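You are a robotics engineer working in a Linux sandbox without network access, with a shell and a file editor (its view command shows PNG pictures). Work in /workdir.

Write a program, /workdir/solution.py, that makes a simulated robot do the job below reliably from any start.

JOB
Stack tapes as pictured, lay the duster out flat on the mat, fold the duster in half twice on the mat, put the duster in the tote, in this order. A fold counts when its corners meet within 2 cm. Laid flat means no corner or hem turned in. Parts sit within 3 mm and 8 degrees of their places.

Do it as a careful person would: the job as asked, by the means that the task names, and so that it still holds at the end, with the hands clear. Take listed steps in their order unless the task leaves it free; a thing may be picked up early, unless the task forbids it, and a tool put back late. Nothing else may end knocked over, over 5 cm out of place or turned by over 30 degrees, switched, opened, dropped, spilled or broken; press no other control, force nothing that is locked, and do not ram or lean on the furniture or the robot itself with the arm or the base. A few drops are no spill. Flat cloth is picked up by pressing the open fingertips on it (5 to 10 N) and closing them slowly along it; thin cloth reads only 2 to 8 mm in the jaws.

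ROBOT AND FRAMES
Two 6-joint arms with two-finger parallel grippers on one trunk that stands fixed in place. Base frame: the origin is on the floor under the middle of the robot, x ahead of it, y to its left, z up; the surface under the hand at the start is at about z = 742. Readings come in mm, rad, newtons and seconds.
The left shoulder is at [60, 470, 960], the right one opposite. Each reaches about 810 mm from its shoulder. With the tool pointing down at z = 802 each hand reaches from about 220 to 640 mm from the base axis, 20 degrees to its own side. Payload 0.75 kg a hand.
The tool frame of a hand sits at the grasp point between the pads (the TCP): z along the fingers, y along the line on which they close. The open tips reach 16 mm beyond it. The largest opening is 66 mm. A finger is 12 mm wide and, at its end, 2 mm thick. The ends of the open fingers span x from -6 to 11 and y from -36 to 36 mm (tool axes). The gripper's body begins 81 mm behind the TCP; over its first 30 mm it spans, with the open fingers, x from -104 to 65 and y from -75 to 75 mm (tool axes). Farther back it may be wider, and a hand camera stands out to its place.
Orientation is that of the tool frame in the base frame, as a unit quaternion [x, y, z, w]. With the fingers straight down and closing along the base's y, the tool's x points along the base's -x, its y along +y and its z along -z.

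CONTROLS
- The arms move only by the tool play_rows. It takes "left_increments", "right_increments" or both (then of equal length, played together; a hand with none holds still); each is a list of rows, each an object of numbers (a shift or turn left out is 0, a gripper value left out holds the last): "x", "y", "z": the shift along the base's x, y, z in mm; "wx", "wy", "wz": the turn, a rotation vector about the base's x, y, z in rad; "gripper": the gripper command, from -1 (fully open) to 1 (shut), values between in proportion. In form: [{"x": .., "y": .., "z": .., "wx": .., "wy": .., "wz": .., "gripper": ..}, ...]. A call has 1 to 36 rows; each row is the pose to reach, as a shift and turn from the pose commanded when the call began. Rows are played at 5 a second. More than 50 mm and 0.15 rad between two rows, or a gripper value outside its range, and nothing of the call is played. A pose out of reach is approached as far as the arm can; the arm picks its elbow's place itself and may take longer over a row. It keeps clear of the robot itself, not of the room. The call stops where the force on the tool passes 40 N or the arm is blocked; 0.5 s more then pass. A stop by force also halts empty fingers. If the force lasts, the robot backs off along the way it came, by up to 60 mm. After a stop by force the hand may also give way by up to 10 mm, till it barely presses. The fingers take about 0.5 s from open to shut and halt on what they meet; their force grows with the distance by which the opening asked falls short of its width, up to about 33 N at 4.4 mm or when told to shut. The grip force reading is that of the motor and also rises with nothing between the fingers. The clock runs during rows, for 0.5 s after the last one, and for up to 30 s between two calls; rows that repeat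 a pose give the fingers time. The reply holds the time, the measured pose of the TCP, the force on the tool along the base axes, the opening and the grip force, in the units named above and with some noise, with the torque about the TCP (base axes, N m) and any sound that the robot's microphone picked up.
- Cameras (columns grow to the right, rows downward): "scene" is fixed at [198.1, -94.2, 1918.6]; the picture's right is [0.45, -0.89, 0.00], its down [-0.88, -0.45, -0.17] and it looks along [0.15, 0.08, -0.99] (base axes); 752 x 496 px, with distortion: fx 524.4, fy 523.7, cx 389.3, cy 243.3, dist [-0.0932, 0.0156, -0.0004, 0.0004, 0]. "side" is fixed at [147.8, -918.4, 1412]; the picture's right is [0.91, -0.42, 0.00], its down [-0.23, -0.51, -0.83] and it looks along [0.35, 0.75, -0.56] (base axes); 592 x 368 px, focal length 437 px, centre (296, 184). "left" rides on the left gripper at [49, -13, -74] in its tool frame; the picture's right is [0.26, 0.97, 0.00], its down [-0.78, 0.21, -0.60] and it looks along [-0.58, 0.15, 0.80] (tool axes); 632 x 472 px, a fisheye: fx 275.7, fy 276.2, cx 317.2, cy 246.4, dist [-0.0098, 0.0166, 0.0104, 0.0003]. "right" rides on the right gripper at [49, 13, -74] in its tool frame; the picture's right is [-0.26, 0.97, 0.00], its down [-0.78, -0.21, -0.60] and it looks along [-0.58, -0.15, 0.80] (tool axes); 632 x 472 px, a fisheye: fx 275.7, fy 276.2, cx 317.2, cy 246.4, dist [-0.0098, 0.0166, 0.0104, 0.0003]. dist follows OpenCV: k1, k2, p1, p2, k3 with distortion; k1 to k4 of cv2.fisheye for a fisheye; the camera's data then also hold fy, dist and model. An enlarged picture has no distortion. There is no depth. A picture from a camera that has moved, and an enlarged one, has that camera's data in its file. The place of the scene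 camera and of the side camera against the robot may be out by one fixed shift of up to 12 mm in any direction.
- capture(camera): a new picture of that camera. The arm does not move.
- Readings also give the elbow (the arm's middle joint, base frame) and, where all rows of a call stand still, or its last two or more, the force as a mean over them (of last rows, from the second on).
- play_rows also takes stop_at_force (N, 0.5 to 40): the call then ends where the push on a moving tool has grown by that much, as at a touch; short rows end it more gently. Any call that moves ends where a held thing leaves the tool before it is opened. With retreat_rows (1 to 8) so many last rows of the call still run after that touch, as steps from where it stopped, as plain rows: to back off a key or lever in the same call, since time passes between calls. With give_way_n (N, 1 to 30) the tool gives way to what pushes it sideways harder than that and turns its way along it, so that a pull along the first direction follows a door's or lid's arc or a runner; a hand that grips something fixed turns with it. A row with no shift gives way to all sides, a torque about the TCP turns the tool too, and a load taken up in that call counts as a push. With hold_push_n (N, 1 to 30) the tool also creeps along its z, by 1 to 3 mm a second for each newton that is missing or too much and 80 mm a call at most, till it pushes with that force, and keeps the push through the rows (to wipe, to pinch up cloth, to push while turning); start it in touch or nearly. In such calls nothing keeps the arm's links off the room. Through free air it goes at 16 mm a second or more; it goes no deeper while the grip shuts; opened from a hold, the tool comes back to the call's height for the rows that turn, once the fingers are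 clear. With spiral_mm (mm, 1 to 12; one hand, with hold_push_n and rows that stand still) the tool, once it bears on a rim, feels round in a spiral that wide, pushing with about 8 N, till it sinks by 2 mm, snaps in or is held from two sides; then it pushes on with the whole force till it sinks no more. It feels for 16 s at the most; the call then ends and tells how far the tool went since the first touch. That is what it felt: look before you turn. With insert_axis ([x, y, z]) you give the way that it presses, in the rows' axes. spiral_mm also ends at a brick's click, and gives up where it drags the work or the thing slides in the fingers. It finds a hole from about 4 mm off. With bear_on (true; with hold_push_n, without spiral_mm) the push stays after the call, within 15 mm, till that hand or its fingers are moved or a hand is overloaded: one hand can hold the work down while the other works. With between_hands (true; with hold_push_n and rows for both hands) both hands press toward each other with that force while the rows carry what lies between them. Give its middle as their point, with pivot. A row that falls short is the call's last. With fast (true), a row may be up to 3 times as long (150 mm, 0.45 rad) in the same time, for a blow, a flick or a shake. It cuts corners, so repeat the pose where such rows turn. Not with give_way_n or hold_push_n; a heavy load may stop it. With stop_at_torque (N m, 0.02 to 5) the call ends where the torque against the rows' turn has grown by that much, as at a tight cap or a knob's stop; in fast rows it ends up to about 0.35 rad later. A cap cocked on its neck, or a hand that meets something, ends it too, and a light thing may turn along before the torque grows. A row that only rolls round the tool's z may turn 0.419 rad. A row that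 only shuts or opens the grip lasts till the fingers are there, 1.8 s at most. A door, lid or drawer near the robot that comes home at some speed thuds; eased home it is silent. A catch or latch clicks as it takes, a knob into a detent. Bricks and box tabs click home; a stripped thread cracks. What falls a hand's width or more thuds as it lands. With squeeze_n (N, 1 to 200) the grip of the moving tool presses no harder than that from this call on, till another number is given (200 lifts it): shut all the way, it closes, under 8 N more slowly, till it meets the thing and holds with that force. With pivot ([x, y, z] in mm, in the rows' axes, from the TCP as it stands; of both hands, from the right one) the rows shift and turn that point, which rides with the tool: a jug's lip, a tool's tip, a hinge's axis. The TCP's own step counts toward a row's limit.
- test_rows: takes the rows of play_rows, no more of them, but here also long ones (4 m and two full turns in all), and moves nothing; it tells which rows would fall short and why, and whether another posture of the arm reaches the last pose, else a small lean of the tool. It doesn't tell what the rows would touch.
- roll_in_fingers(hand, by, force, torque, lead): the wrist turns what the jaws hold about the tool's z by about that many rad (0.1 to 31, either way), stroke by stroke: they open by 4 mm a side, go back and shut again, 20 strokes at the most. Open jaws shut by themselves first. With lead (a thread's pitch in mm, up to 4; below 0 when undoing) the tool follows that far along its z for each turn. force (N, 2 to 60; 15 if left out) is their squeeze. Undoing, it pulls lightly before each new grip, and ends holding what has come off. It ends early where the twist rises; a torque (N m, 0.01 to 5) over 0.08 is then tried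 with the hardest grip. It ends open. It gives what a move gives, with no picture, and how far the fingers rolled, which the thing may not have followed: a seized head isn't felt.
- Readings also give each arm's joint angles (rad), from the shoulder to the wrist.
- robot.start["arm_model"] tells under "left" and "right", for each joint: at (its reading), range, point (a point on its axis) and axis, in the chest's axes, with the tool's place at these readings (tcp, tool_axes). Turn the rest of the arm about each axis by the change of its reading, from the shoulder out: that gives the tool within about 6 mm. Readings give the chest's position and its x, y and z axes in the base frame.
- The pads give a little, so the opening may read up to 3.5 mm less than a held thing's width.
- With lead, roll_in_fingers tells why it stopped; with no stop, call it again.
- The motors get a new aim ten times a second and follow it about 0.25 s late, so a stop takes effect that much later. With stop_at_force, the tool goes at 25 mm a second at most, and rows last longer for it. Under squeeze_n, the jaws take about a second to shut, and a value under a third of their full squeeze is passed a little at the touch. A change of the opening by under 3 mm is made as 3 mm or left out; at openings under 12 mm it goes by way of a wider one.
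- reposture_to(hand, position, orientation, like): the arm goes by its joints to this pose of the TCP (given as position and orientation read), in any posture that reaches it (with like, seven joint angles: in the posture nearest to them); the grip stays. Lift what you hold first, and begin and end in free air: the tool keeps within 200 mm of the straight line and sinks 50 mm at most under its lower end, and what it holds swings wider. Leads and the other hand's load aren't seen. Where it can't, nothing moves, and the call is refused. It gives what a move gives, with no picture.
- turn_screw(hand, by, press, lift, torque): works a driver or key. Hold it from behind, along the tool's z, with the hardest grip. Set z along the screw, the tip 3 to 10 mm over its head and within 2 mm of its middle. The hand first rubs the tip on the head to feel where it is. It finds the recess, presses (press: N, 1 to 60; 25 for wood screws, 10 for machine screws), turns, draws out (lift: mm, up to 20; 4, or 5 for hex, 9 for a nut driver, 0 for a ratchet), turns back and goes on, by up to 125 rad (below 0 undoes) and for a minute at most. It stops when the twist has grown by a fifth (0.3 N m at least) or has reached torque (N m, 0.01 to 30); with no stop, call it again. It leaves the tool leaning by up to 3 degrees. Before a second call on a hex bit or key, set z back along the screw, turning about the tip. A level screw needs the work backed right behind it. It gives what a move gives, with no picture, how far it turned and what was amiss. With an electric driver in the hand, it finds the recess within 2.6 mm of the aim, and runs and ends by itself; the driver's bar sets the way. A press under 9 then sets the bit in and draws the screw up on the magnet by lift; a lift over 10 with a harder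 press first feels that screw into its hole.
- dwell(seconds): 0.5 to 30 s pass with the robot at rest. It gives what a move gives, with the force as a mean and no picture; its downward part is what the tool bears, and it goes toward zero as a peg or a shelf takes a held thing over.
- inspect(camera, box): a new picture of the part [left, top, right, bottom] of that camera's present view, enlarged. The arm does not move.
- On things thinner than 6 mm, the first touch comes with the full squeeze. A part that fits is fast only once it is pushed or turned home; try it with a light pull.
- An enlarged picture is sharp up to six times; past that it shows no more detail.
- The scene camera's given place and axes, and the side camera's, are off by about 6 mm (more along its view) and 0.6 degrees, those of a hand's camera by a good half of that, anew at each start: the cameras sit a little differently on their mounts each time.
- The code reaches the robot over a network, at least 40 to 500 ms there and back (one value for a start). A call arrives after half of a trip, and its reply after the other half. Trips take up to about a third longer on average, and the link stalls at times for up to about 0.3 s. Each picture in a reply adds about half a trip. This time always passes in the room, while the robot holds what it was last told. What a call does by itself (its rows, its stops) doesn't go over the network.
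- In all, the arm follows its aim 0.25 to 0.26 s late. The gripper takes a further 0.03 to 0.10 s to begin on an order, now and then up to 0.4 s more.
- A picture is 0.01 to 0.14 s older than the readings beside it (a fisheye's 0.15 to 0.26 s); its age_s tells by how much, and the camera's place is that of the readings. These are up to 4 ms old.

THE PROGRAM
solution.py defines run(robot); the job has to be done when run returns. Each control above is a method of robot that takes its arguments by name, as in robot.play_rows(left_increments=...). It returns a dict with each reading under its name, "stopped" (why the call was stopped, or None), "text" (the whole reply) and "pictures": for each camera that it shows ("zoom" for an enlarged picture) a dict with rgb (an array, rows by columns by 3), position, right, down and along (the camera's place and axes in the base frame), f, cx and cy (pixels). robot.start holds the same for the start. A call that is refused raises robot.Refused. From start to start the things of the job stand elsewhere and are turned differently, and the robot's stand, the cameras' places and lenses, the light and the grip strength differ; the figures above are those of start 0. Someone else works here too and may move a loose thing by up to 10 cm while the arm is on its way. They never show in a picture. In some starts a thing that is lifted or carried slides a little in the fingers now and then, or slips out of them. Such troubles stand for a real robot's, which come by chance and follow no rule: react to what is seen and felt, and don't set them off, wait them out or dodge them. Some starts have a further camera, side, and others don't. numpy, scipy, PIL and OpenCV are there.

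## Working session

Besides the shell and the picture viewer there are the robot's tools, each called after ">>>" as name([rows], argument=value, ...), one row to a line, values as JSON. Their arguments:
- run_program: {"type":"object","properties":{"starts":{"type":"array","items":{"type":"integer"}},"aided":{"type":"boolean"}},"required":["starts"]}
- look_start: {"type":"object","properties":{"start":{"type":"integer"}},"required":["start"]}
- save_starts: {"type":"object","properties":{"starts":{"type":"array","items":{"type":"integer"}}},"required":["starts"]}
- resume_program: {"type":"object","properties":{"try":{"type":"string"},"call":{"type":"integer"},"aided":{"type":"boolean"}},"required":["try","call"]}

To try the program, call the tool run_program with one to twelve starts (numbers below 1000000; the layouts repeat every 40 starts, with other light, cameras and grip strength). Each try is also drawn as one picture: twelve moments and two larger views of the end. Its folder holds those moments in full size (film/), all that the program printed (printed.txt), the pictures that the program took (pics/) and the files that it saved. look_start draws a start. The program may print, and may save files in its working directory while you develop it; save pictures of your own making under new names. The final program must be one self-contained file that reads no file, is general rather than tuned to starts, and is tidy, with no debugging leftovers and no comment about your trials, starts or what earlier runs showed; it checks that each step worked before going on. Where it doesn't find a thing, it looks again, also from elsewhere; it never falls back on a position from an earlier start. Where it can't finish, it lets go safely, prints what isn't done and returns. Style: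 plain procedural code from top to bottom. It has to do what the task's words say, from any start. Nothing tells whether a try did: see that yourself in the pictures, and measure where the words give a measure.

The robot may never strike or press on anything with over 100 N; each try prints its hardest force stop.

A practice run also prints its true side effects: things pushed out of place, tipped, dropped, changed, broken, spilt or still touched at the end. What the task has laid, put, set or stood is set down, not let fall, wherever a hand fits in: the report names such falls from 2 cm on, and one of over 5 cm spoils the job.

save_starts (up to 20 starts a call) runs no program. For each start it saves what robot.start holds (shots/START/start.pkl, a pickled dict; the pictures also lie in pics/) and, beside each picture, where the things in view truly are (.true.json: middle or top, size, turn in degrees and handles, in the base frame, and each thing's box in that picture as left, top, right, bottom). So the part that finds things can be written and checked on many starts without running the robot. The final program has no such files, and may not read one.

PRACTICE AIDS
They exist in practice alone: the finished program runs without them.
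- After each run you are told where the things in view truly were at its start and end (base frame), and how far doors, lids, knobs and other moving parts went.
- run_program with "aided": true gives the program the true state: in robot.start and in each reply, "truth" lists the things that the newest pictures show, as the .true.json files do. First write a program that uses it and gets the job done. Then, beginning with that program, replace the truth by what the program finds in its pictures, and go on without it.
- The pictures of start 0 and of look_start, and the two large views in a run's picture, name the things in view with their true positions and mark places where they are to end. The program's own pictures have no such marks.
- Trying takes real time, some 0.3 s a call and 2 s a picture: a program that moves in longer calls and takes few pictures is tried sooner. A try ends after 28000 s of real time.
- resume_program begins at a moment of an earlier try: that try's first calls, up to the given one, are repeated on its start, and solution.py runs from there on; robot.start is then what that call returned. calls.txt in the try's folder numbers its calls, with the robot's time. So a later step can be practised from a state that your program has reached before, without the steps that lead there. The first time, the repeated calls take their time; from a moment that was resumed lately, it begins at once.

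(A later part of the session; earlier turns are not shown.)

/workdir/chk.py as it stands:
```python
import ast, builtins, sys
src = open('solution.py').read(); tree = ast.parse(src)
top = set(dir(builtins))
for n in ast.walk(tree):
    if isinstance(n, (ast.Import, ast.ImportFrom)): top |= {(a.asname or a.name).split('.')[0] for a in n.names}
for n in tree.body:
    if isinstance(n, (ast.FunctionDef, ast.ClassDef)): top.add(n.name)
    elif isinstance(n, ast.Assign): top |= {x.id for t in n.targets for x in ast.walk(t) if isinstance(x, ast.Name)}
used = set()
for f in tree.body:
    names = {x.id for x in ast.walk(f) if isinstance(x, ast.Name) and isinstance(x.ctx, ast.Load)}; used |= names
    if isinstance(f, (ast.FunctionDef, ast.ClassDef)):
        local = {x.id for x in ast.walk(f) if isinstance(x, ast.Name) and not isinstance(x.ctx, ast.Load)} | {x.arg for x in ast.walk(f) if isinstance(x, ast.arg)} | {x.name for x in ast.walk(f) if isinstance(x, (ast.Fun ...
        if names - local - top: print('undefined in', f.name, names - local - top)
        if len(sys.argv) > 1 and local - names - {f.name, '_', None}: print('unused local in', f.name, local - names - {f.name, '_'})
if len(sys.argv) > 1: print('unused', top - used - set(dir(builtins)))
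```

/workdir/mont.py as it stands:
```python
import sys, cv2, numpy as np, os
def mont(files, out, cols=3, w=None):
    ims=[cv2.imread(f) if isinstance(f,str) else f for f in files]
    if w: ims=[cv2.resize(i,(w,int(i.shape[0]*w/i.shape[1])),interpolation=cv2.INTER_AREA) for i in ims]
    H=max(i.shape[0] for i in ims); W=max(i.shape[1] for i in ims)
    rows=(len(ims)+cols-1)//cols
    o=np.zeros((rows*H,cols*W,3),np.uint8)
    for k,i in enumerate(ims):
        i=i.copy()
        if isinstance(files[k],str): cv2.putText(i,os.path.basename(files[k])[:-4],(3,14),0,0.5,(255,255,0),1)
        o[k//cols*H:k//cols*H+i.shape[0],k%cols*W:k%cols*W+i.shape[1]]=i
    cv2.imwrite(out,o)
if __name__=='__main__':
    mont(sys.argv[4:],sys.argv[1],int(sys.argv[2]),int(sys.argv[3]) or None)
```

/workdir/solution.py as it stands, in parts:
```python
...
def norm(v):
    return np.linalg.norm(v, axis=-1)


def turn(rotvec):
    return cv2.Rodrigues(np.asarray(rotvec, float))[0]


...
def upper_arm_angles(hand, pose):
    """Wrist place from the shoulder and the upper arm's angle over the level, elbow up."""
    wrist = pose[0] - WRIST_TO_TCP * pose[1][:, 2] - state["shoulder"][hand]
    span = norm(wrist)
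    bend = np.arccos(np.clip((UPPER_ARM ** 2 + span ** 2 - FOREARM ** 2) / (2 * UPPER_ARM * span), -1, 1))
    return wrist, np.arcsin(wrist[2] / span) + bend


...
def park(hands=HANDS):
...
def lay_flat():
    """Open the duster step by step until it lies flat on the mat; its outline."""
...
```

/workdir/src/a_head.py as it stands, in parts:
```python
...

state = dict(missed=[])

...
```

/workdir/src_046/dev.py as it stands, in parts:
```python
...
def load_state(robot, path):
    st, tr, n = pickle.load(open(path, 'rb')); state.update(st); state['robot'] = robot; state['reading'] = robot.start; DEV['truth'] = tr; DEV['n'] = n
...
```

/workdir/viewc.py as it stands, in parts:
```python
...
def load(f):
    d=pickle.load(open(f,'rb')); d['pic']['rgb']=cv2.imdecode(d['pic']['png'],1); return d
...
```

>>> run_program(starts=[0,1,2,3,4,5,6,7,8,10,12,17], aided=true)

```text
start 0: the program ran to its end; ended at 262 s after 184 calls; force stops 0; side effects: none; picture: runs/060_start0/film.png
truly, at the start (base frame, mm): black tape roll middle [372.0, 129.0, 749.0], turned 34.0 degrees; red tape roll middle [277.0, 145.0, 749.0], turned 92.0 degrees; green tape roll middle [330.0, 399.0, 749.0], turned 91.0 degrees; yellow tape roll middle [356.0, 279.0, 749.0], turned -162.0 degrees; duster middle [538.0, 201.0, 758.0], its own corners [[592.0, 240.0, 741.0], [631.0, 174.0, 754.0], [463.0, 193.0, 741.0], [465.0, 296.0, 741.0]], 26% lying open; mat top [418.0, -118.0, 742.0], turned -90.0 degrees; tote top [463.0, -453.0, 744.0], turned -90.0 degrees
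truly, at the end (base frame, mm): black tape roll middle [303.0, -453.0, 753.0], turned -39.0 degrees; red tape roll middle [302.0, -452.0, 772.0], turned 25.0 degrees; green tape roll middle [303.0, -454.0, 791.0], turned -18.0 degrees; yellow tape roll middle [303.0, -453.0, 810.0], turned 107.0 degrees; duster middle [538.0, 201.0, 758.0], its own corners [[592.0, 240.0, 741.0], [631.0, 174.0, 754.0], [463.0, 193.0, 741.0], [465.0, 296.0, 741.0]], 26% lying open; mat top [418.0, -118.0, 742.0], turned -90.0 degrees; tote top [463.0, -453.0, 744.0], turned -90.0 degrees; tote middle [418.0, -453.0, 782.0], turned -90.0 degrees; wire hank middle [295.0, -931.0, 753.0], turned 90.0 degrees
EXC KeyError('missed') (1301, 'first_plan')

start 1: the program ran to its end; ended at 272 s after 183 calls; force stops 0; side effects: none; picture: runs/060_start1/film.png
truly, at the start (base frame, mm): black tape roll middle [525.0, 412.0, 749.0], turned 58.0 degrees; red tape roll middle [343.0, 210.0, 749.0], turned 155.0 degrees; green tape roll middle [319.0, 369.0, 749.0], turned -18.0 degrees; yellow tape roll middle [419.0, 346.0, 749.0], turned -157.0 degrees; duster middle [616.0, 268.0, 756.0], its own corners [[679.0, 279.0, 741.0], [691.0, 197.0, 753.0], [553.0, 296.0, 741.0], [586.0, 368.0, 741.0]], 26% lying open; mat top [468.0, -68.0, 742.0], turned -90.0 degrees; tote top [513.0, -403.0, 744.0], turned -90.0 degrees; tote middle [468.0, -403.0, 782.0], turned -90.0 degrees
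truly, at the end (base frame, mm): black tape roll middle [351.0, -403.0, 753.0], turned -41.0 degrees; red tape roll middle [351.0, -404.0, 772.0], turned 91.0 degrees; green tape roll middle [352.0, -404.0, 791.0], turned -102.0 degrees; yellow tape roll middle [353.0, -403.0, 810.0], turned 124.0 degrees; duster middle [616.0, 268.0, 756.0], its own corners [[679.0, 279.0, 741.0], [691.0, 197.0, 753.0], [553.0, 296.0, 741.0], [586.0, 368.0, 741.0]], 26% lying open; mat top [468.0, -68.0, 742.0], turned -90.0 degrees; tote top [513.0, -403.0, 744.0], turned -90.0 degrees; tote middle [468.0, -403.0, 782.0], turned -90.0 degrees; wire hank middle [345.0, -881.0, 753.0], turned 90.0 degrees; wire hank middle [433.0, -924.0, 753.0], turned 90.0 degrees
EXC KeyError('missed') (1301, 'first_plan')

start 2: the program ran to its end; ended at 278 s after 165 calls; force stops 0; side effects: none; picture: runs/060_start2/film.png
truly, at the start (base frame, mm): black tape roll middle [446.0, 163.0, 749.0], turned -5.0 degrees; red tape roll middle [398.0, 360.0, 749.0], turned 92.0 degrees; green tape roll middle [351.0, 205.0, 749.0], turned -76.0 degrees; yellow tape roll middle [299.0, 311.0, 749.0], turned -169.0 degrees; duster middle [623.0, 318.0, 759.0], its own corners [[687.0, 338.0, 741.0], [683.0, 247.0, 748.0], [525.0, 345.0, 743.0], [560.0, 402.0, 744.0]], 22% lying open; mat top [468.0, -68.0, 742.0], turned -90.0 degrees; tote top [513.0, -403.0, 744.0], turned -90.0 degrees
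truly, at the end (base frame, mm): black tape roll middle [352.0, -403.0, 753.0], turned -72.0 degrees; red tape roll middle [351.0, -403.0, 772.0], turned 3.0 degrees; green tape roll middle [351.0, -403.0, 791.0], turned -140.0 degrees; yellow tape roll middle [353.0, -403.0, 810.0], turned 120.0 degrees; duster middle [623.0, 318.0, 759.0], its own corners [[687.0, 338.0, 741.0], [683.0, 247.0, 748.0], [525.0, 345.0, 743.0], [560.0, 402.0, 744.0]], 22% lying open; mat top [468.0, -68.0, 742.0], turned -90.0 degrees; tote top [513.0, -403.0, 744.0], turned -90.0 degrees; tote middle [468.0, -403.0, 782.0], turned -90.0 degrees; wire hank middle [345.0, -881.0, 753.0], turned 90.0 degrees; wire hank middle [433.0, -924.0, 753.0], turned 90.0 degrees
EXC KeyError('missed') (1301, 'first_plan')

start 3: the program ran to its end; ended at 252 s after 167 calls; force stops 0; side effects: none; picture: runs/060_start3/film.png
truly, at the start (base frame, mm): black tape roll middle [424.0, 278.0, 749.0], turned 124.0 degrees; red tape roll middle [339.0, 471.0, 749.0], turned -166.0 degrees; green tape roll middle [475.0, 504.0, 749.0], turned 110.0 degrees; yellow tape roll middle [316.0, 306.0, 749.0], turned 169.0 degrees; duster middle [578.0, 340.0, 758.0], its own corners [[629.0, 381.0, 741.0], [667.0, 300.0, 755.0], [513.0, 340.0, 741.0], [504.0, 439.0, 741.0]], 25% lying open; mat top [468.0, 32.0, 742.0], turned -90.0 degrees; tote top [513.0, -303.0, 744.0], turned -90.0 degrees; tote middle [468.0, -303.0, 782.0], turned -90.0 degrees
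truly, at the end (base frame, mm): black tape roll middle [351.0, -302.0, 753.0], turned 68.0 degrees; red tape roll middle [353.0, -302.0, 772.0], turned 106.0 degrees; green tape roll middle [353.0, -303.0, 791.0], turned 16.0 degrees; yellow tape roll middle [351.0, -303.0, 810.0], turned 112.0 degrees; duster middle [578.0, 340.0, 758.0], its own corners [[629.0, 381.0, 741.0], [667.0, 300.0, 755.0], [513.0, 340.0, 741.0], [504.0, 439.0, 741.0]], 25% lying open; mat top [468.0, 32.0, 742.0], turned -90.0 degrees; tote top [513.0, -303.0, 744.0], turned -90.0 degrees; wire hank middle [345.0, -781.0, 753.0], turned 90.0 degrees; wire hank middle [331.0, -868.0, 753.0], turned 90.0 degrees; tote middle [468.0, -303.0, 782.0], turned -90.0 degrees; wire hank middle [438.0, -923.0, 753.0], turned 90.0 degrees
EXC KeyError('missed') (1301, 'first_plan')

start 4: the program ran to its end; ended at 353 s after 191 calls; force stops 0; side effects: none; picture: runs/060_start4/film.png
truly, at the start (base frame, mm): black tape roll middle [325.0, 465.0, 749.0], turned 93.0 degrees; red tape roll middle [407.0, 250.0, 749.0], turned -122.0 degrees; green tape roll middle [400.0, 371.0, 749.0], turned 99.0 degrees; yellow tape roll middle [307.0, 199.0, 751.0], turned -35.0 degrees; duster middle [594.0, 307.0, 758.0], its own corners [[643.0, 342.0, 741.0], [678.0, 278.0, 762.0], [496.0, 234.0, 741.0], [503.0, 389.0, 741.0]], 26% lying open; mat top [468.0, -18.0, 742.0], turned -90.0 degrees; tote top [513.0, -353.0, 744.0], turned -90.0 degrees; tote middle [468.0, -353.0, 782.0], turned -90.0 degrees
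truly, at the end (base frame, mm): black tape roll middle [353.0, -353.0, 753.0], turned 5.0 degrees; red tape roll middle [353.0, -352.0, 772.0], turned 174.0 degrees; green tape roll middle [353.0, -352.0, 791.0], turned 18.0 degrees; yellow tape roll middle [354.0, -352.0, 810.0], turned -103.0 degrees; duster middle [594.0, 307.0, 758.0], its own corners [[643.0, 342.0, 741.0], [678.0, 278.0, 762.0], [496.0, 234.0, 741.0], [503.0, 389.0, 741.0]], 26% lying open; mat top [468.0, -18.0, 742.0], turned -90.0 degrees; tote top [513.0, -353.0, 744.0], turned -90.0 degrees; wire hank middle [345.0, -831.0, 753.0], turned 90.0 degrees; tote middle [468.0, -353.0, 782.0], turned -90.0 degrees; wire hank middle [433.0, -874.0, 753.0], turned 90.0 degrees; wire hank middle [332.0, -918.0, 753.0], turned 90.0 degrees
EXC KeyError('missed') (1301, 'first_plan')

start 5: the program ran to its end; ended at 296 s after 203 calls; force stops 0; side effects: none; picture: runs/060_start5/film.png
truly, at the start (base frame, mm): black tape roll middle [407.0, 257.0, 749.0], turned 99.0 degrees; red tape roll middle [361.0, 141.0, 751.0], turned -82.0 degrees; green tape roll middle [315.0, 262.0, 749.0], turned -79.0 degrees; yellow tape roll middle [422.0, 347.0, 749.0], turned 127.0 degrees; duster middle [575.0, 336.0, 757.0], its own corners [[634.0, 350.0, 741.0], [635.0, 268.0, 762.0], [492.0, 344.0, 742.0], [531.0, 434.0, 741.0]], 26% lying open; mat top [468.0, -68.0, 742.0], turned -90.0 degrees; tote top [513.0, -403.0, 744.0], turned -90.0 degrees
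truly, at the end (base frame, mm): black tape roll middle [354.0, -403.0, 753.0], turned 27.0 degrees; red tape roll middle [352.0, -404.0, 772.0], turned -146.0 degrees; green tape roll middle [352.0, -403.0, 791.0], turned -147.0 degrees; yellow tape roll middle [352.0, -404.0, 810.0], turned 126.0 degrees; duster middle [574.0, 336.0, 757.0], its own corners [[634.0, 350.0, 741.0], [635.0, 268.0, 762.0], [492.0, 344.0, 742.0], [530.0, 434.0, 741.0]], 26% lying open; mat top [468.0, -68.0, 742.0], turned -90.0 degrees; tote top [513.0, -403.0, 744.0], turned -90.0 degrees; tote middle [468.0, -403.0, 782.0], turned -90.0 degrees; wire hank middle [345.0, -881.0, 753.0], turned 90.0 degrees
EXC KeyError('missed') (1301, 'first_plan')

start 6: the program ran to its end; ended at 283 s after 187 calls; force stops 0; side effects: none; picture: runs/060_start6/film.png
truly, at the start (base frame, mm): black tape roll middle [409.0, 356.0, 749.0], turned 82.0 degrees; red tape roll middle [339.0, 245.0, 751.0], turned 151.0 degrees; green tape roll middle [347.0, 522.0, 749.0], turned -6.0 degrees; yellow tape roll middle [300.0, 395.0, 749.0], turned 81.0 degrees; duster middle [617.0, 348.0, 757.0], its own corners [[662.0, 391.0, 741.0], [704.0, 312.0, 755.0], [519.0, 322.0, 741.0], [591.0, 463.0, 741.0]], 26% lying open; mat top [468.0, 32.0, 742.0], turned -90.0 degrees; tote top [513.0, -303.0, 744.0], turned -90.0 degrees; tote middle [468.0, -303.0, 782.0], turned -90.0 degrees
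truly, at the end (base frame, mm): black tape roll middle [351.0, -304.0, 753.0], turned -5.0 degrees; red tape roll middle [352.0, -304.0, 772.0], turned 103.0 degrees; green tape roll middle [352.0, -304.0, 791.0], turned -101.0 degrees; yellow tape roll middle [353.0, -303.0, 810.0], turned 10.0 degrees; duster middle [617.0, 348.0, 757.0], its own corners [[662.0, 391.0, 741.0], [704.0, 312.0, 755.0], [519.0, 322.0, 741.0], [591.0, 463.0, 741.0]], 26% lying open; mat top [468.0, 32.0, 742.0], turned -90.0 degrees; tote top [513.0, -303.0, 744.0], turned -90.0 degrees; wire hank middle [345.0, -781.0, 753.0], turned 90.0 degrees; wire hank middle [331.0, -868.0, 753.0], turned 90.0 degrees; tote middle [468.0, -303.0, 782.0], turned -90.0 degrees; wire hank middle [438.0, -923.0, 753.0], turned 90.0 degrees
EXC KeyError('missed') (1301, 'first_plan')

start 7: the program ran to its end; ended at 261 s after 177 calls; force stops 0; side effects: none; picture: runs/060_start7/film.png
truly, at the start (base frame, mm): black tape roll middle [424.0, 220.0, 749.0], turned -175.0 degrees; red tape roll middle [304.0, 242.0, 749.0], turned -93.0 degrees; green tape roll middle [349.0, 482.0, 749.0], turned -36.0 degrees; yellow tape roll middle [389.0, 306.0, 749.0], turned 105.0 degrees; duster middle [586.0, 324.0, 757.0], its own corners [[641.0, 347.0, 741.0], [661.0, 268.0, 751.0], [502.0, 335.0, 741.0], [563.0, 446.0, 741.0]], 27% lying open; mat top [468.0, -18.0, 742.0], turned -90.0 degrees; tote top [513.0, -353.0, 744.0], turned -90.0 degrees; tote middle [468.0, -353.0, 782.0], turned -90.0 degrees
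truly, at the end (base frame, mm): black tape roll middle [351.0, -354.0, 753.0], turned 136.0 degrees; red tape roll middle [353.0, -354.0, 772.0], turned -147.0 degrees; green tape roll middle [352.0, -354.0, 791.0], turned -142.0 degrees; yellow tape roll middle [353.0, -353.0, 810.0], turned 35.0 degrees; duster middle [586.0, 324.0, 757.0], its own corners [[641.0, 347.0, 741.0], [661.0, 268.0, 751.0], [502.0, 335.0, 741.0], [563.0, 446.0, 741.0]], 27% lying open; mat top [468.0, -18.0, 742.0], turned -90.0 degrees; tote top [513.0, -353.0, 744.0], turned -90.0 degrees; wire hank middle [345.0, -831.0, 753.0], turned 90.0 degrees; tote middle [468.0, -353.0, 782.0], turned -90.0 degrees; wire hank middle [331.0, -918.0, 753.0], turned 90.0 degrees
EXC KeyError('missed') (1301, 'first_plan')

start 8: the program ran to its end; ended at 234 s after 123 calls; force stops 0; side effects: none; picture: runs/060_start8/film.png
truly, at the start (base frame, mm): black tape roll middle [396.0, 115.0, 749.0], turned -11.0 degrees; red tape roll middle [309.0, 249.0, 749.0], turned 6.0 degrees; green tape roll middle [380.0, 397.0, 749.0], turned 81.0 degrees; yellow tape roll middle [308.0, 141.0, 749.0], turned -86.0 degrees; duster middle [532.0, 192.0, 757.0], its own corners [[586.0, 217.0, 741.0], [600.0, 140.0, 767.0], [443.0, 171.0, 742.0], [454.0, 286.0, 742.0]], 25% lying open; mat top [418.0, -118.0, 742.0], turned -90.0 degrees; tote top [463.0, -453.0, 744.0], turned -90.0 degrees; tote middle [418.0, -453.0, 782.0], turned -90.0 degrees
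truly, at the end (base frame, mm): black tape roll middle [303.0, -453.0, 753.0], turned -104.0 degrees; red tape roll middle [269.0, 162.0, 761.0], turned -12.0 degrees; green tape roll middle [380.0, 397.0, 749.0], turned 81.0 degrees; yellow tape roll middle [308.0, 141.0, 749.0], turned -86.0 degrees; duster middle [532.0, 192.0, 757.0], its own corners [[586.0, 217.0, 741.0], [600.0, 140.0, 767.0], [443.0, 171.0, 742.0], [454.0, 286.0, 742.0]], 25% lying open; mat top [418.0, -118.0, 742.0], turned -90.0 degrees; tote top [463.0, -453.0, 744.0], turned -90.0 degrees; tote middle [418.0, -453.0, 782.0], turned -90.0 degrees; wire hank middle [295.0, -931.0, 753.0], turned 90.0 degrees
EXC Unfinished('the red tape was not found') (761, 'see_tapes')

start 10: the program ran to its end; ended at 278 s after 170 calls; force stops 0; side effects: none; picture: runs/060_start10/film.png
truly, at the start (base frame, mm): black tape roll middle [398.0, 278.0, 749.0], turned 87.0 degrees; red tape roll middle [309.0, 293.0, 749.0], turned -79.0 degrees; green tape roll middle [431.0, 434.0, 749.0], turned -51.0 degrees; yellow tape roll middle [304.0, 426.0, 749.0], turned 30.0 degrees; duster middle [642.0, 344.0, 761.0], its own corners [[677.0, 403.0, 741.0], [728.0, 325.0, 747.0], [552.0, 318.0, 741.0], [603.0, 365.0, 741.0]], 20% lying open; mat top [468.0, -18.0, 742.0], turned -90.0 degrees; tote top [513.0, -353.0, 744.0], turned -90.0 degrees; tote middle [468.0, -353.0, 782.0], turned -90.0 degrees
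truly, at the end (base frame, mm): black tape roll middle [353.0, -352.0, 753.0], turned 17.0 degrees; red tape roll middle [353.0, -352.0, 772.0], turned -141.0 degrees; green tape roll middle [353.0, -353.0, 791.0], turned -142.0 degrees; yellow tape roll middle [353.0, -352.0, 810.0], turned -53.0 degrees; duster middle [642.0, 344.0, 761.0], its own corners [[677.0, 403.0, 741.0], [728.0, 325.0, 747.0], [552.0, 318.0, 741.0], [603.0, 365.0, 741.0]], 20% lying open; mat top [468.0, -18.0, 742.0], turned -90.0 degrees; tote top [513.0, -353.0, 744.0], turned -90.0 degrees; wire hank middle [345.0, -831.0, 753.0], turned 90.0 degrees; tote middle [468.0, -353.0, 782.0], turned -90.0 degrees; wire hank middle [433.0, -874.0, 753.0], turned 90.0 degrees; wire hank middle [331.0, -918.0, 753.0], turned 90.0 degrees
EXC KeyError('missed') (1301, 'first_plan')

start 12: the program ran to its end; ended at 326 s after 176 calls; force stops 0; side effects: none; picture: runs/060_start12/film.png
truly, at the start (base frame, mm): black tape roll middle [418.0, 158.0, 749.0], turned -95.0 degrees; red tape roll middle [323.0, 193.0, 749.0], turned -99.0 degrees; green tape roll middle [319.0, 372.0, 749.0], turned 30.0 degrees; yellow tape roll middle [323.0, 277.0, 749.0], turned 84.0 degrees; duster middle [598.0, 289.0, 758.0], its own corners [[658.0, 317.0, 741.0], [683.0, 238.0, 753.0], [511.0, 287.0, 744.0], [510.0, 387.0, 741.0]], 28% lying open; mat top [468.0, -68.0, 742.0], turned -90.0 degrees; tote top [513.0, -403.0, 744.0], turned -90.0 degrees
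truly, at the end (base frame, mm): black tape roll middle [352.0, -403.0, 753.0], turned -160.0 degrees; red tape roll middle [353.0, -404.0, 772.0], turned -158.0 degrees; green tape roll middle [352.0, -403.0, 791.0], turned -56.0 degrees; yellow tape roll middle [352.0, -404.0, 810.0], turned 16.0 degrees; duster middle [598.0, 289.0, 758.0], its own corners [[658.0, 317.0, 741.0], [683.0, 238.0, 753.0], [511.0, 287.0, 744.0], [510.0, 387.0, 741.0]], 28% lying open; mat top [468.0, -68.0, 742.0], turned -90.0 degrees; tote top [513.0, -403.0, 744.0], turned -90.0 degrees; tote middle [468.0, -403.0, 782.0], turned -90.0 degrees; wire hank middle [345.0, -881.0, 753.0], turned 90.0 degrees; wire hank middle [433.0, -924.0, 753.0], turned 90.0 degrees
EXC KeyError('missed') (1301, 'first_plan')

start 17: the program ran to its end; ended at 307 s after 219 calls; force stops 0; side effects: none; picture: runs/060_start17/film.png
truly, at the start (base frame, mm): black tape roll middle [471.0, 353.0, 749.0], turned 94.0 degrees; red tape roll middle [318.0, 240.0, 751.0], turned -121.0 degrees; green tape roll middle [433.0, 460.0, 749.0], turned 2.0 degrees; yellow tape roll middle [361.0, 374.0, 749.0], turned 111.0 degrees; duster middle [675.0, 379.0, 758.0], its own corners [[727.0, 413.0, 741.0], [758.0, 337.0, 754.0], [592.0, 381.0, 741.0], [600.0, 481.0, 741.0]], 25% lying open; mat top [518.0, 82.0, 742.0], turned -90.0 degrees; tote top [563.0, -253.0, 744.0], turned -90.0 degrees; tote middle [518.0, -253.0, 782.0], turned -90.0 degrees
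truly, at the end (base frame, mm): black tape roll middle [398.0, -256.0, 753.0], turned 32.0 degrees; red tape roll middle [400.0, -254.0, 772.0], turned -161.0 degrees; green tape roll middle [398.0, -255.0, 791.0], turned -73.0 degrees; yellow tape roll middle [400.0, -255.0, 810.0], turned 52.0 degrees; duster middle [675.0, 379.0, 758.0], its own corners [[727.0, 413.0, 741.0], [758.0, 337.0, 754.0], [592.0, 381.0, 741.0], [600.0, 481.0, 741.0]], 25% lying open; mat top [518.0, 82.0, 742.0], turned -90.0 degrees; tote top [560.0, -254.0, 744.0], turned -90.0 degrees; wire hank middle [395.0, -731.0, 753.0], turned 90.0 degrees; wire hank middle [382.0, -818.0, 753.0], turned 90.0 degrees; wire hank middle [483.0, -774.0, 753.0], turned 90.0 degrees; wire hank middle [488.0, -873.0, 753.0], turned 90.0 degrees; wire hank middle [386.0, -910.0, 753.0], turned 90.0 degrees; tote middle [515.0, -254.0, 782.0], turned -90.0 degrees
EXC KeyError('missed') (1301, 'first_plan')
```

```bash
cd /workdir; grep -n "state.clear\|state.update" src/*.py; tail -n 32 runs/060_start8/notes.txt | cut -c1-200 | grep -v "^ "; cat src/e_tapes.py
```

```text
src/d_calib.py:170:    state.clear()
src/d_calib.py:172:    state.update(robot=robot, reading=start, fingers={}, views={hand: [] for hand in HANDS},
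src/dev.py:41:    st, tr, n = pickle.load(open(path, 'rb')); state.update(st); state['robot'] = robot; state['reading'] = robot.start; DEV['truth'] = tr; DEV['n'] = n
[50 95s 74r] pick left black [395.5 124.8 760. ] [395.9 123.6 760. ] twist 0.75 lean 0.00
[52 99s 76r] round tape [396.9 122.5 745. ] left tip [395.3 123.6 744.6] lag [-1.6  1.1 -0.5] [-0.2  0.4  0. ] F [-1.2, 1.5, 2.0] w 66.0 gf 0.0
[55 106s 82r] held left 2 [5.4 0.2 1.7] 1.5 [0.55, 0.55]
[56 108s 83r] lowered 2.9 left tip [291.9 -10.5 749.6] lag [0.8 4.6 4.3] [0.5 1.  0.6] F [-6.8, 11.7, 8.9] w 54.9 gf 32.5
[61 121s 90r] pick right black [291.6 -15.  761. ] [292.8 -10.6 760. ] twist 0.00 lean 0.00
[64 126s 92r] round tape [293.5  -9.3 745. ] right tip [295.7  -5.4 749.6] lag [2.2 3.6 4.7] [ 0.8 -0.4 -0.2] F [0.1, -0.3, 2.4] w 66.0 gf 0.1
[66 129s 95r] stopped: stopped in row 8 (right hand): the held thing left the tool; the commanded pose is now the measured one
[66 132s 95r] peg None [ 307.  -448.6]
[76 147s 106r] pick right black [ 319.  -104.4  760. ] [ 319.4 -104.   760. ] twist 0.00 lean 0.00
[78 152s 108r] round tape [ 320.3 -102.8  745. ] right tip [ 319.7 -103.9  744.4] lag [-0.5 -1.2 -0.6] [-0.   0.1 -0.2] F [0.7, 0.4, 2.4] w 66.0 gf 0.1
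[81 158s 113r] held right 3 [ 5.   0.  -1.2] 0.4 [0.91, 0.91, 0.91]
[81 158s 113r] peg [ 306.7 -452.6] [ 307.  -449.6]
[85 165s 117r] over peg [-2.3  0.3  5.3]
[86 167s 118r] on peg [ 1.9  0.1 -9.8]
[86 167s 118r]  right tip [ 308.5 -452.6  816. ] lag [1.9 0.  2.2] [-0.1 -0.   0.1] F [0.4, 0.3, 2.6] w 55.2 gf 33.2
[87 171s 121r] lowered 0.5 right tip [ 309.5 -452.7  746.3] lag [ 2.8 -0.2  2. ] [ 0.  -0.5  0.1] F [-1.2, 0.7, 20.0] w 55.2 gf 32.8
[98 184s 135r] pick left red [311.5 248.8 760. ] [311.1 249.2 760. ] twist 0.00 lean 0.00
[101 190s 137r] round tape [312.2 248.2 745. ] left tip [312.7 246.5 744.8] lag [ 0.4 -1.7 -0.1] [-0.1 -0.1 -0.1] F [-0.4, 0.9, 2.8] w 66.0 gf 0.1
[103 192s 140r] stopped: stopped in row 8 (left hand): the held thing left the tool; the commanded pose is now the measured one
[123 234s 165r] Traceback (most recent call last):
<run_path>.Unfinished: the red tape was not found

# ---------------------------------------------------------------- seeing the tapes and the tote

def colour_of(rgb):
    """A colour's name, by its hue, which glare does not change."""
    red, green, blue = rgb - rgb.min()
    if max(red, green, blue) < (0.38 if blue > max(red, green) else 0.17) * (rgb.max() + 20):
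        return "black"
    return "blue" if blue > max(red, green) else "green" if green > 2 * red else "red" if red > 2.5 * green else "yellow"


def circle(centre, radius, rotation=np.eye(3), count=48):
    angles = np.linspace(0, 2 * np.pi, count, endpoint=False)
    return centre + radius * np.column_stack([np.cos(angles), np.sin(angles), 0 * angles]) @ rotation.T


def colour_around(pic, centre):
    """The colour of most of the face of a tape whose top has this centre."""
    pixels = project(pic, circle(centre, 23.5))
    colours = np.column_stack([sample(smooth(pic["rgb"][..., i], 1), pixels) for i in range(3)])
    names = [colour_of(rgb) for rgb in colours if np.isfinite(rgb).all()] or [None]
    return max(set(names), key=names.count)


def core_shade(colours):
    """Brightness in which a tape's cardboard core stands out from its face, whatever its colour."""
    return np.log(np.maximum(colours.min(-1), 0) + 15)


def peg_shade(colours):
    """Brightness in which the peg's top stands out from the chamfer round it."""
    return 3 * np.log(np.maximum(colours[..., :2].mean(-1), 0) + 15)


def tape_evidence(shade_at):
    """Along one radius: a core brighter than the hole, and either brighter than the face or a rim further out."""
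    hole, core, face, rim, beyond = (shade_at(radius) for radius in (13.9, 16.7, 19.5, 26.5, 31.5))
    return np.clip(core - hole, -0.3, 0.3) + np.clip(np.maximum(core - face, abs(rim - beyond) - abs(face - rim)), -0.3, 0.3)


def held_tape_evidence(shade_at):
    """Along one radius: a core brighter than the face, whatever shows through the hole."""
    return np.clip(2 * (shade_at(16.7) - shade_at(19.3)), -0.6, 0.6)


def peg_evidence(shade_at):
    """Along one radius: an even top, a darker chamfer and then something else."""
    middle, top, chamfer, beyond = (shade_at(radius) for radius in (7.5, 10.0, 12.7, 15.6))
    return 1.3 * np.clip(top - chamfer - abs(middle - top), -0.3, 0.3) + 0.7 * np.minimum(abs(beyond - chamfer), 0.3)


def find_rings(pic, shade, evidence, middle, half, z):
    """Centres of the round things on the level z near middle that give evidence all round, best first."""
    step, margin = 0.8, 42
    colours, origin = plan_view(pic, middle, np.add(half, margin * step), z, step)
    values = shade(smooth(colours, 0.6))
    rows, columns = np.subtract(values.shape, 2 * margin)

    def shifted(offset):
        row, column = margin + np.round(offset / step).astype(int)
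        return values[row:row + rows, column:column + columns]

    score = smooth(np.mean([evidence(lambda radius: shifted(radius * heading(angle)))
                            for angle in np.linspace(0, 2 * np.pi, 24, endpoint=False)], axis=0), 0.8)
    peaks = np.argwhere((score > 0.33) & (score == cv2.dilate(score, np.ones((51, 51), np.uint8))))
    if DEV.get('scores') is not None: DEV['scores'].append(np.sort(score[score == cv2.dilate(score, np.ones((51, 51), np.uint8))])[::-1][:6])  # DEV
    return [at(origin + step * (peak + margin), z) for peak in sorted(peaks, key=lambda peak: -score[tuple(peak)])]


def fit_ring(pic, shade, radius, centre, rotation, freedoms):
    """Refine the pose of a circle that is bright within; freedoms lists the shifts (0 to 2) and turns (3 to 5) to vary."""
    values = smooth(shade(pic["rgb"].astype(np.float32)), 1.0)

    def posed(free):
        change = np.zeros(6)
        change[freedoms] = free
        return centre + rotation @ change[:3], rotation @ turn(change[3:] / 20)

    def contrast(free):
        place, axes = posed(free)
        inner, outer = (sample(values, project(pic, circle(place, radius + gap, axes))) for gap in (-0.6, 0.6))
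        return np.nan_to_num(np.tanh(1.5 * (inner - outer))).mean()

    free = np.zeros(len(freedoms))
    for size in (2.0, 0.7):
        simplex = np.vstack([free, free + size * np.eye(len(free))])
        free = minimize(lambda v: -contrast(v), free, method="Nelder-Mead",
                        options=dict(initial_simplex=simplex, xatol=0.03, fatol=1e-4)).x
    return (*posed(free), contrast(free))


def find_tapes(pic, middle, half, z=MAT_Z + TAPE_HEIGHT - 1):
    """The centre of each tape's top, by colour."""
    tapes = {}
    for centre in find_rings(pic, core_shade, tape_evidence, middle, half, z):
        tapes.setdefault(colour_around(pic, centre), centre)
    return tapes


def find_tote(pic):
    """The tote's middle and the yaw of its long side, or None."""
    colours, origin = plan_view(pic, on_mat(0, -335), 330, TOTE_RIM_Z, 2.0)
    red, green, blue = np.moveaxis(colours, -1, 0)
    mask = ((blue - red > 0.3 * (blue + 15)) & (blue > green)).astype(np.uint8)
    mask = cv2.morphologyEx(mask, cv2.MORPH_OPEN, np.ones((2, 2), np.uint8))
    for contour in cv2.findContours(mask, cv2.RETR_EXTERNAL, cv2.CHAIN_APPROX_SIMPLE)[0]:
        middle, size, angle = cv2.minAreaRect((origin + 2 * contour[:, 0, ::-1] - 1).astype(np.float32))
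        if max(size) > 200 and DEV.get('scores') is not None: DEV['scores'].append(np.round(size))  # DEV
        if np.allclose(sorted(size)[::-1], 2 * TOTE_HALF, atol=22):
            return np.array(middle), wrap(np.radians(angle + 90 * (size[1] > size[0])), np.pi)
    return None


def tote_point(x, y):
    middle, yaw = state["tote"]
    return middle + x * heading(yaw) + y * across(heading(yaw))


def see_tote():
    """Clear the view and note where the tote stands now."""
    park()
    for pic in (lambda: look("scene"), lambda: look_closely(at(on_mat(0, -335), MAT_Z), 330), lambda: look("right")):
        state["tote"] = find_tote(pic())
        if state["tote"]:
            return
    raise Unfinished("the tote was not found")


def is_stacked(level):
    """Whether the tape of this level shows on the peg."""
    top = at(tote_point(-PEG_OFFSET, 0), TOTE_FLOOR_Z + (level + 1) * TAPE_HEIGHT)
    return colour_around(look_closely(top, 90), top) == TAPE_ORDER[level]


def see_tapes(colour):
    """The loose tapes, searched for until the one of this colour is among them."""
    tapes = {}
    for camera, y in (("scene", 330), ("scene", -160), ("left", 350), ("left", 80), ("right", -100), ("right", -335)):
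        middle = at(on_mat(0, y), MAT_Z)
        if camera in HANDS:
            move({camera: [reaching(camera, at(on_mat(0, y), 940))]}, step=45, rest=2)
        found = find_tapes(look(camera) if camera in HANDS else look_closely(middle, 330), middle, (220, 290))
        tapes.update({name: top for name, top in found.items() if norm(top[:2] - tote_point(-PEG_OFFSET, 0)) > 30})
        park()
        if colour in tapes:
            return tapes
    raise Unfinished("the %s tape was not found" % colour)


# ---------------------------------------------------------------- stacking the tapes

def handover_spot():
    """A place on the mat that both hands reach."""
    return np.array([on_mat(-130, 0)[0], state["shoulder"]["right"][1] + 455])


def tape_grip(hand, top, obstacles):
    """The rotation in which the hand can take the tape with most room for its fingers, or None."""
    obstacles = obstacles[norm(obstacles - top[:2]) > TAPE_RADIUS + 3]
    spot = at(handover_spot(), MAT_Z)
    needed = least_lean(hand, spot, outward(hand, spot), spare=30) if hand == "left" else 0.0
    options = []
    for twist in np.linspace(-1.5, 1.5, 21):
        yaw = outward(hand, top) + twist
        lean = least_lean(hand, at(top, MAT_Z), yaw, most=0.6, spare=14)
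        if lean is not None:
            room = min(norm(obstacles - top[:2] - side * 36 * across(heading(yaw))).min() for side in (-1, 1))
            options.append((max(0, 17 - room) + 2 * abs(twist) + 5 * lean, yaw, max(lean, needed)))
    return tool(*min(options)[1:]) if options else None


def obstacles_round(colour, tapes):
    """Points on the outline of everything that a finger should not land on."""
    walls = [(-160, -115), (160, -115), (160, 115), (-160, 115), (-160, -115), (-70, -115), (-70, 115)]
    parts = [line(tote_point(*a), tote_point(*b), 60) for a, b in zip(walls, walls[1:])]
    parts.append(circle(at(tote_point(-PEG_OFFSET, 0), 0), TAPE_RADIUS)[:, :2])
    parts += [circle(top, TAPE_RADIUS)[:, :2] for name, top in tapes.items() if name != colour]
    duster = cloth_outline(state["scene"], on_mat(0, 100), (260, 560))
    return np.vstack(parts + ([] if duster is None else [duster]))


def holds_tape(hand):
    return 50 < grip_width(hand) < 61


def held_tape(hand):
    """The pose of the held tape's top."""
    place, rotation = where(hand)
    return place + rotation @ state["held"][0], rotation @ state["held"][1]


def note_held_tape(hand, top, axes):
    place, rotation = where(hand)
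    state["held"] = rotation.T @ (top - place), rotation.T @ axes


def measure_held_tape(hand, pic):
    """See how the tape sits in the fingers now."""
    top, axes = held_tape(hand)
    guesses = [centre for drop in (0, 4, 8, 12, -4)
               for centre in find_rings(pic, core_shade, held_tape_evidence, top, 14, top[2] - drop)[:1]]
    fits = [fit_ring(pic, core_shade, CORE_RADIUS, centre, axes, [0, 1, 2, 4]) for centre in guesses]
    if fits:
        note_held_tape(hand, *max(fits, key=lambda fit: fit[2])[:2])
    note('held', hand, len(fits), state['held'][0], np.degrees(np.arcsin(state['held'][1][0, 2])).round(1), [round(float(f[2]), 2) for f in fits])  # DEV


def tape_pose(hand, xy, z):
    """The hand's pose that holds the tape level over xy with its underside at z."""
    rotation = turn(outward(hand, xy) * UP) @ state["held"][1].T
    return at(xy, z + TAPE_HEIGHT) - rotation @ state["held"][0], rotation


def carry_tape(hand, stops, step=30.0, rest=0, **options):
    """Take the tape through stops (xy, underside); tells whether it is still held."""
    move({hand: [tape_pose(hand, *stop) for stop in stops]}, step, rest, **options)
    return holds_tape(hand)


def underside(hand):
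    return held_tape(hand)[0][2] - TAPE_HEIGHT


def pick_tape(hand, colour, tapes):
    """Grip the tape across its rim; tells whether that worked."""
    for _ in range(4):
        top = tapes[colour]
        rotation = tape_grip(hand, top, obstacles_round(colour, tapes))
        if rotation is None:
            return False
        route = [reaching(hand, at(top, 860), yaw_of(rotation))] if tip(hand)[2] > 860 else []
        move({hand: route + [tip_pose(top + 42 * UP, rotation)]}, rest=1, widths={hand: OPENING})
        seen = find_tapes(look(hand), top, 130)
        note('pick', hand, colour, top, seen.get(colour), 'twist %.2f' % wrap(yaw_of(rotation) - outward(hand, top)), 'lean %.2f' % norm(tilt_of(rotation)))  # DEV
        if colour not in seen:
            return False
        tapes.update(seen)
        if norm(seen[colour] - top) < 10:
            break
    else:
        return False
    top = tapes[colour]
    grip = at(top[:2] + 1.5 * heading(outward(hand, top)), top[2] - 15)
    trust_reading(hand)
    move({hand: [tip_pose(grip + 25 * UP, rotation)]}, step=12, rest=1)
    settle({hand: tip_pose(grip + 23 * UP, rotation)}, 2.0, 5.0, 2)
    trust_reading(hand)
    move({hand: [tip_pose(grip, rotation)]}, step=12, rest=1)
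    show(hand, 'round tape %s' % grip)  # DEV
    if tip(hand)[2] > grip[2] + 6:
        return False
    set_grip({hand: 0.0}, 3)
    note_held_tape(hand, top, turn(yaw_of(rotation) * UP))
    return holds_tape(hand)


def lower_tape(hand, xy, z):
    """Lower the held tape until its underside rests at z; tells whether it got there."""
    for _ in range(3):
        state["aim"][hand][0][2] = read_pose(hand)[0][2]
        if not carry_tape(hand, [(xy, z - 1.5)], 10, 1, stop_at_force=20):
            return False
        show(hand, 'lowered %.1f' % (underside(hand) - z))  # DEV
        if underside(hand) < z + 3:
            return True
    return False


def hand_over_tape():
    """The left hand sets its tape down where the right one reaches it."""
    spot, here = handover_spot(), held_tape("left")[0][:2]
    if not carry_tape("left", [(here, MAT_Z + 50), ((spot[0], 0.7 * here[1] + 0.3 * spot[1]), MAT_Z + 42), (spot, MAT_Z + 30)], rest=1):
        return False
    measure_held_tape("left", look("left"))
    return lower_tape("left", spot, MAT_Z) or holds_tape("left")


def find_peg():
    """With a tape in the right hand, look straight down on the peg; its place, or None."""
    rough = tote_point(-PEG_OFFSET, 0)
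    view, here = rough + 45 * heading(outward("right", rough)), held_tape("right")[0][:2]
    beside = view + unit(here - view) * min(norm(here - view), 170)
    way = [(here, MAT_Z + 50), (beside, MAT_Z + 60)] if underside("right") < PEG_TOP_Z else []
    if not carry_tape("right", way + [(beside if way else here, PEG_TOP_Z + 35), (view, PEG_TOP_Z + 24)], rest=1):
        return None
    pic = look("right")
    measure_held_tape("right", pic)
    keep_pic('peg', pic)  # DEV
    for centre in find_rings(pic, peg_shade, peg_evidence, rough, 20, PEG_TOP_Z):
        return fit_ring(pic, peg_shade, PEG_TOP_RADIUS, centre, np.eye(3), [0, 1])[0][:2]
    return None


def thread_tape(level):
    """Slide the right hand's tape down the peg onto the stack; tells whether it got there."""
    for _ in range(4):
        peg = find_peg()
        note('peg', peg, tote_point(-PEG_OFFSET, 0))  # DEV
        if not holds_tape("right"):
            return False
        if peg is None:
            carry_tape("right", [(on_mat(-100, -100), PEG_TOP_Z + 30)])
            state["tote"] = find_tote(look("scene")) or state["tote"]
            continue
        trust_reading("right")
        carry_tape("right", [(peg, PEG_TOP_Z + 12)], 20, 1)
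        settle({"right": tape_pose("right", peg, PEG_TOP_Z + 7)}, 1.2, 4.0, 3)
        trust_reading("right")
        note('over peg', held_tape('right')[0] - at(peg, PEG_TOP_Z + 19))  # DEV
        if not carry_tape("right", [(peg, PEG_TOP_Z - 12)], 7, 1, stop_at_force=15):
            return False
        note('on peg', held_tape('right')[0] - at(peg, PEG_TOP_Z + 19)); show('right')  # DEV
        if underside("right") < PEG_TOP_Z - 7 and lower_tape("right", peg, TOTE_FLOOR_Z + level * TAPE_HEIGHT):
            return True
        carry_tape("right", [(held_tape("right")[0][:2], PEG_TOP_Z + 40)], 15)
    if holds_tape("right"):
        carry_tape("right", [(handover_spot(), PEG_TOP_Z + 30), (handover_spot(), MAT_Z + 25)])
        lower_tape("right", handover_spot(), MAT_Z)
    return False


def leave_tape(hand):
    """Open the hand and lift it straight off."""
    if grip_width(hand) < 62:
        set_grip({hand: OPENING}, 2)
    here, yaw = tip(hand), yaw_of(aimed(hand)[1])
    move({hand: [raised(aimed(hand), 40), reaching(hand, at(here, max(here[2] + 40, 875)), yaw)]}, step=25)


def stack_tape(level):
    colour = TAPE_ORDER[level]
    for _ in range(8):
        see_tote()
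        if is_stacked(level):
            return
        state["scene"] = look("scene")
        tapes = see_tapes(colour)
        top = tapes[colour]
        if least_lean("right", at(top, MAT_Z), outward("right", top), most=0.2, spare=8) is None:
            passed = pick_tape("left", colour, tapes) and hand_over_tape()
            leave_tape("left")
            if not passed:
                continue
            tapes[colour] = at(handover_spot(), MAT_Z + TAPE_HEIGHT)
            park()
        if pick_tape("right", colour, tapes):
            thread_tape(level)
        leave_tape("right")
    raise Unfinished("the %s tape could not be put on the peg" % colour)
```

```bash
cd /workdir && ls runs/060_start8/pics | tail -n 24 | tr '\n' ' '; cd runs/060_start8/pics; python3 - <<'E'
import cv2,glob,sys
sys.path.insert(0,'/workdir')
from mont import mont
fs=sorted(glob.glob('*.png')+glob.glob('*.jpg'))[-9:]
ims=[cv2.resize(cv2.imread(f),(600,420)) for f in fs if 'zoom' in f or 'left' in f][-6:]
mont(ims,'/workdir/tmp/m.png',3)
E
```

```text
117_scene.json 117_scene.png 118_zoom.json 118_zoom.png 120_left.json 120_left.png 131_scene.json 131_scene.png 132_zoom.json 132_zoom.png 133_scene.json 133_scene.png 134_zoom.json 134_zoom.png 135_zoom.json 135_zoom.png 137_left.json 137_left.png 141_left.json 141_left.png 144_right.json 144_right.png 148_right.json 148_right.png 
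```

View /workdir/tmp/m.png

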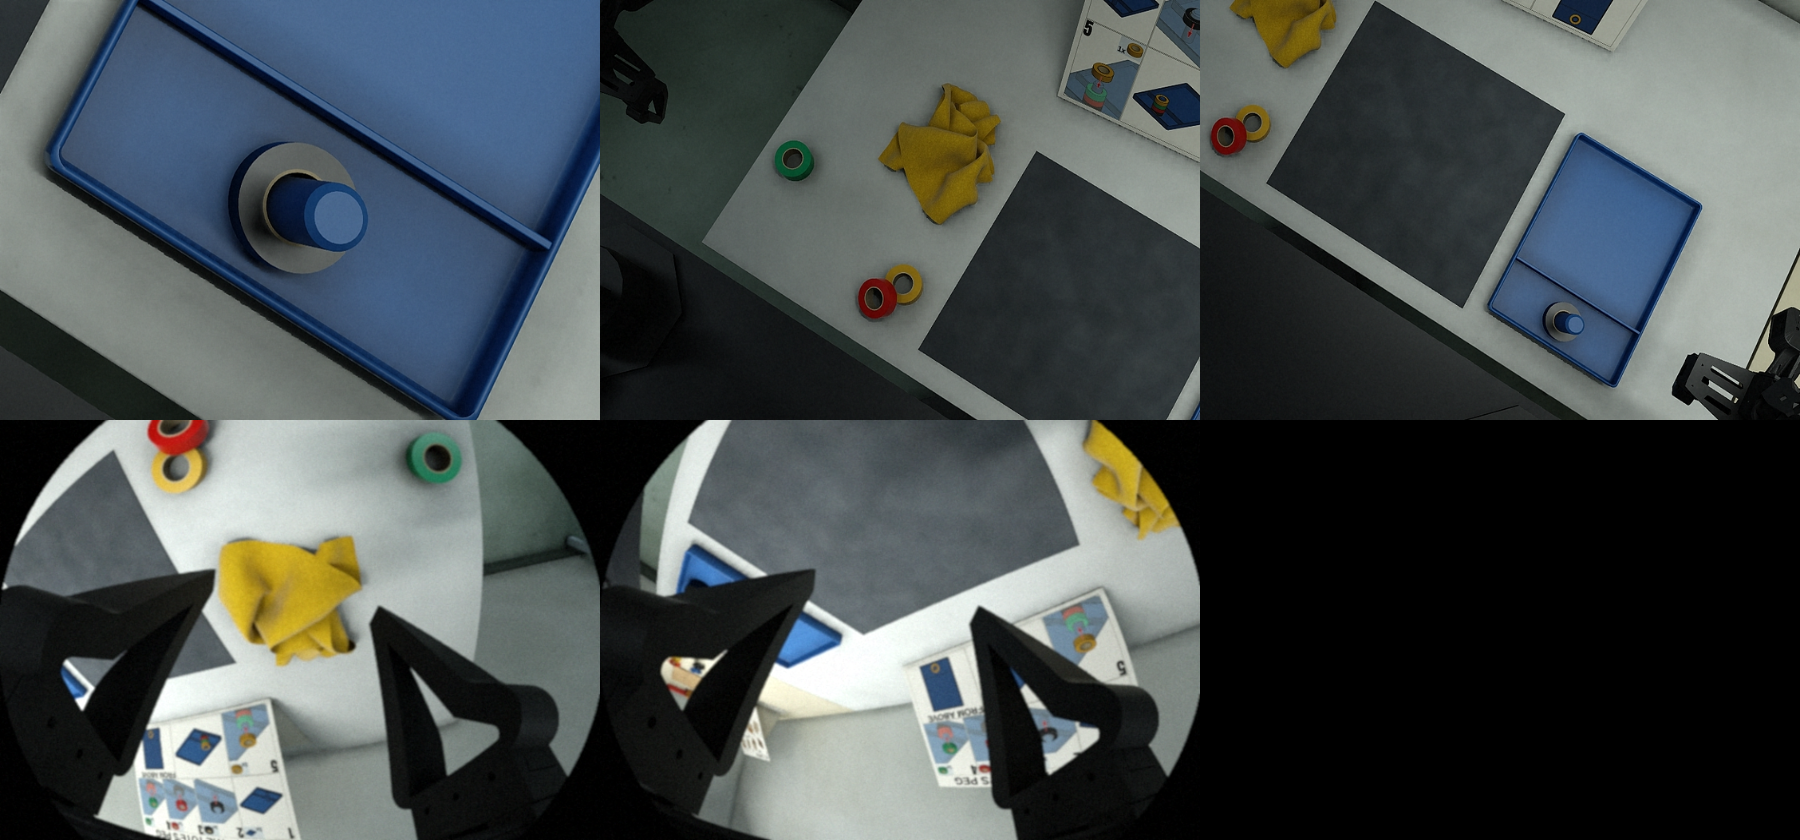

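```bash
cd /workdir && sed -i 's/state = dict(missed=\[\])/state = {}/' src/a_head.py && sed -i 's/state.update(robot=robot, reading=start, fingers={},/state.update(robot=robot, reading=start, missed=[], fingers={},/' src/d_calib.py && sed -i "s/st, tr, n = pickle.load(open(path, 'rb')); state.update(st)/st, tr, n = pickle.load(open(path, 'rb')); state['missed'] = []; state.update(st)/" src/dev.py && ./mk.sh && python3 chk.py && python3 - <<'E'
import sys; sys.path.insert(0,'/workdir')
import solution as S, pickle, glob, numpy as np
from scipy.spatial.transform import Rotation
# dry run of the cloth logic on a robot that just goes where it is told
f=sorted(glob.glob('/workdir/runs/060_start1/*_state.pkl'))[-1]
from viewc import load
pics=[load(g) for g in ['runs/046_start1/168_cloth.pkl','runs/046_start7/217_cloth.pkl','runs/046_start7/274_cloth.pkl','runs/046_start8/356_cloth.pkl']]
class R:
    Refused=Exception
    def __init__(s): s.w={'left':66,'right':66}; s.n=0
    def rd(s):
        r={'stopped':None,'text':'','time_s':0}
        for h in S.HANDS:
            p,Rm=s.p[h]; r[h+'_position']=p; r[h+'_orientation']=Rotation.from_matrix(Rm).as_quat(); r[h+'_grip_width']=max(s.w[h],2); r[h+'_wrist_force']=[0,0,0]; r[h+'_grip_force']=0
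        return r
    def play_rows(s,**k):
        s.n+=1
        for h in S.HANDS:
            rows=k.get(h+'_increments')
            if rows:
                q=rows[-1]; p,Rm=S.state['aim'][h]; s.p[h]=(p+[q['x'],q['y'],q['z']],S.turn([q['wx'],q['wy'],q['wz']])@Rm)
                if 'gripper' in q: s.w[h]=(1-q['gripper'])*33
                for q in rows:
                    pose=(p+[q['x'],q['y'],q['z']],S.turn([q['wx'],q['wy'],q['wz']])@Rm); w,sl=S.upper_arm_angles(h,pose)
                    if S.norm(w)>592 or S.norm(w[:2])<165: print('reach',h,pose[0].round(),S.norm(w).round())
        return s.rd()
r=R(); r.start={}
S.load_state(r,f); r.p=dict(S.state['aim']); S.state['reading']=r.rd(); S.note=lambda *a:None if 'span' in str(a[0]) or 'bed' in str(a[0]) else print(*a); S.show=lambda *a:None
it=iter(pics)
def sd(idle=S.HANDS):
    S.park(idle); d=next(it); o=d['outline']
    return d['pic'],o
S.see_duster=sd
try: S.lay_flat()
except StopIteration: print('done',r.n)
E
```

```text
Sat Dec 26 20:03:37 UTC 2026
flat? open 0.256 sides [137.4 180.6 227.3 129.6] gaps [ 6.5  2.5 48.3  0.9] stray 31.3 at [[18.0, 346.0], [122.0, 256.0], [292.0, 318.0], [103.0, 444.0]]
no hem None
ACTION open
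choose left merit 0.81 of 0.81
take {'left': ([97.0, 436.0], -56, 0.0)} 
tail 542
choose right merit 0.84 of 0.84
take {'right': ([23.0, 141.0], 167, 0.72)} 
taut 459 away True swing -0.33 pull 0.0 0.0
flat? open 0.948 sides [313.4 304.8 293.9 320.8] gaps [5.8 2.4 8.8 6.2] stray 6.1 at [[-137.0, 196.0], [-102.0, -116.0], [202.0, -85.0], [183.0, 208.0]]
hem merit 2.34 of 2.34 length 253 like 0.67
ACTION hem
take {'left': ([-122.0, 168.0], 4, 0.0), 'right': ([-95.0, -83.0], 8, 0.0)} 
taut 459 away False swing -0.10 pull 0.0 0.0
flat? open 0.996 sides [317.  312.7 314.9 319.3] gaps [ 4.8  2.3  4.6 12.2] stray 9.3 at [[-183.0, -202.0], [134.0, -203.0], [142.0, 109.0], [-173.0, 117.0]]
hem merit 2.10 of 2.22 length 224 like 0.72
ACTION hem
take {'left': ([-163.0, 73.0], -9, 0.0), 'right': ([-172.0, -149.0], 2, 0.0)} 
taut 456 away False swing 0.04 pull 0.0 0.0
done 131
```

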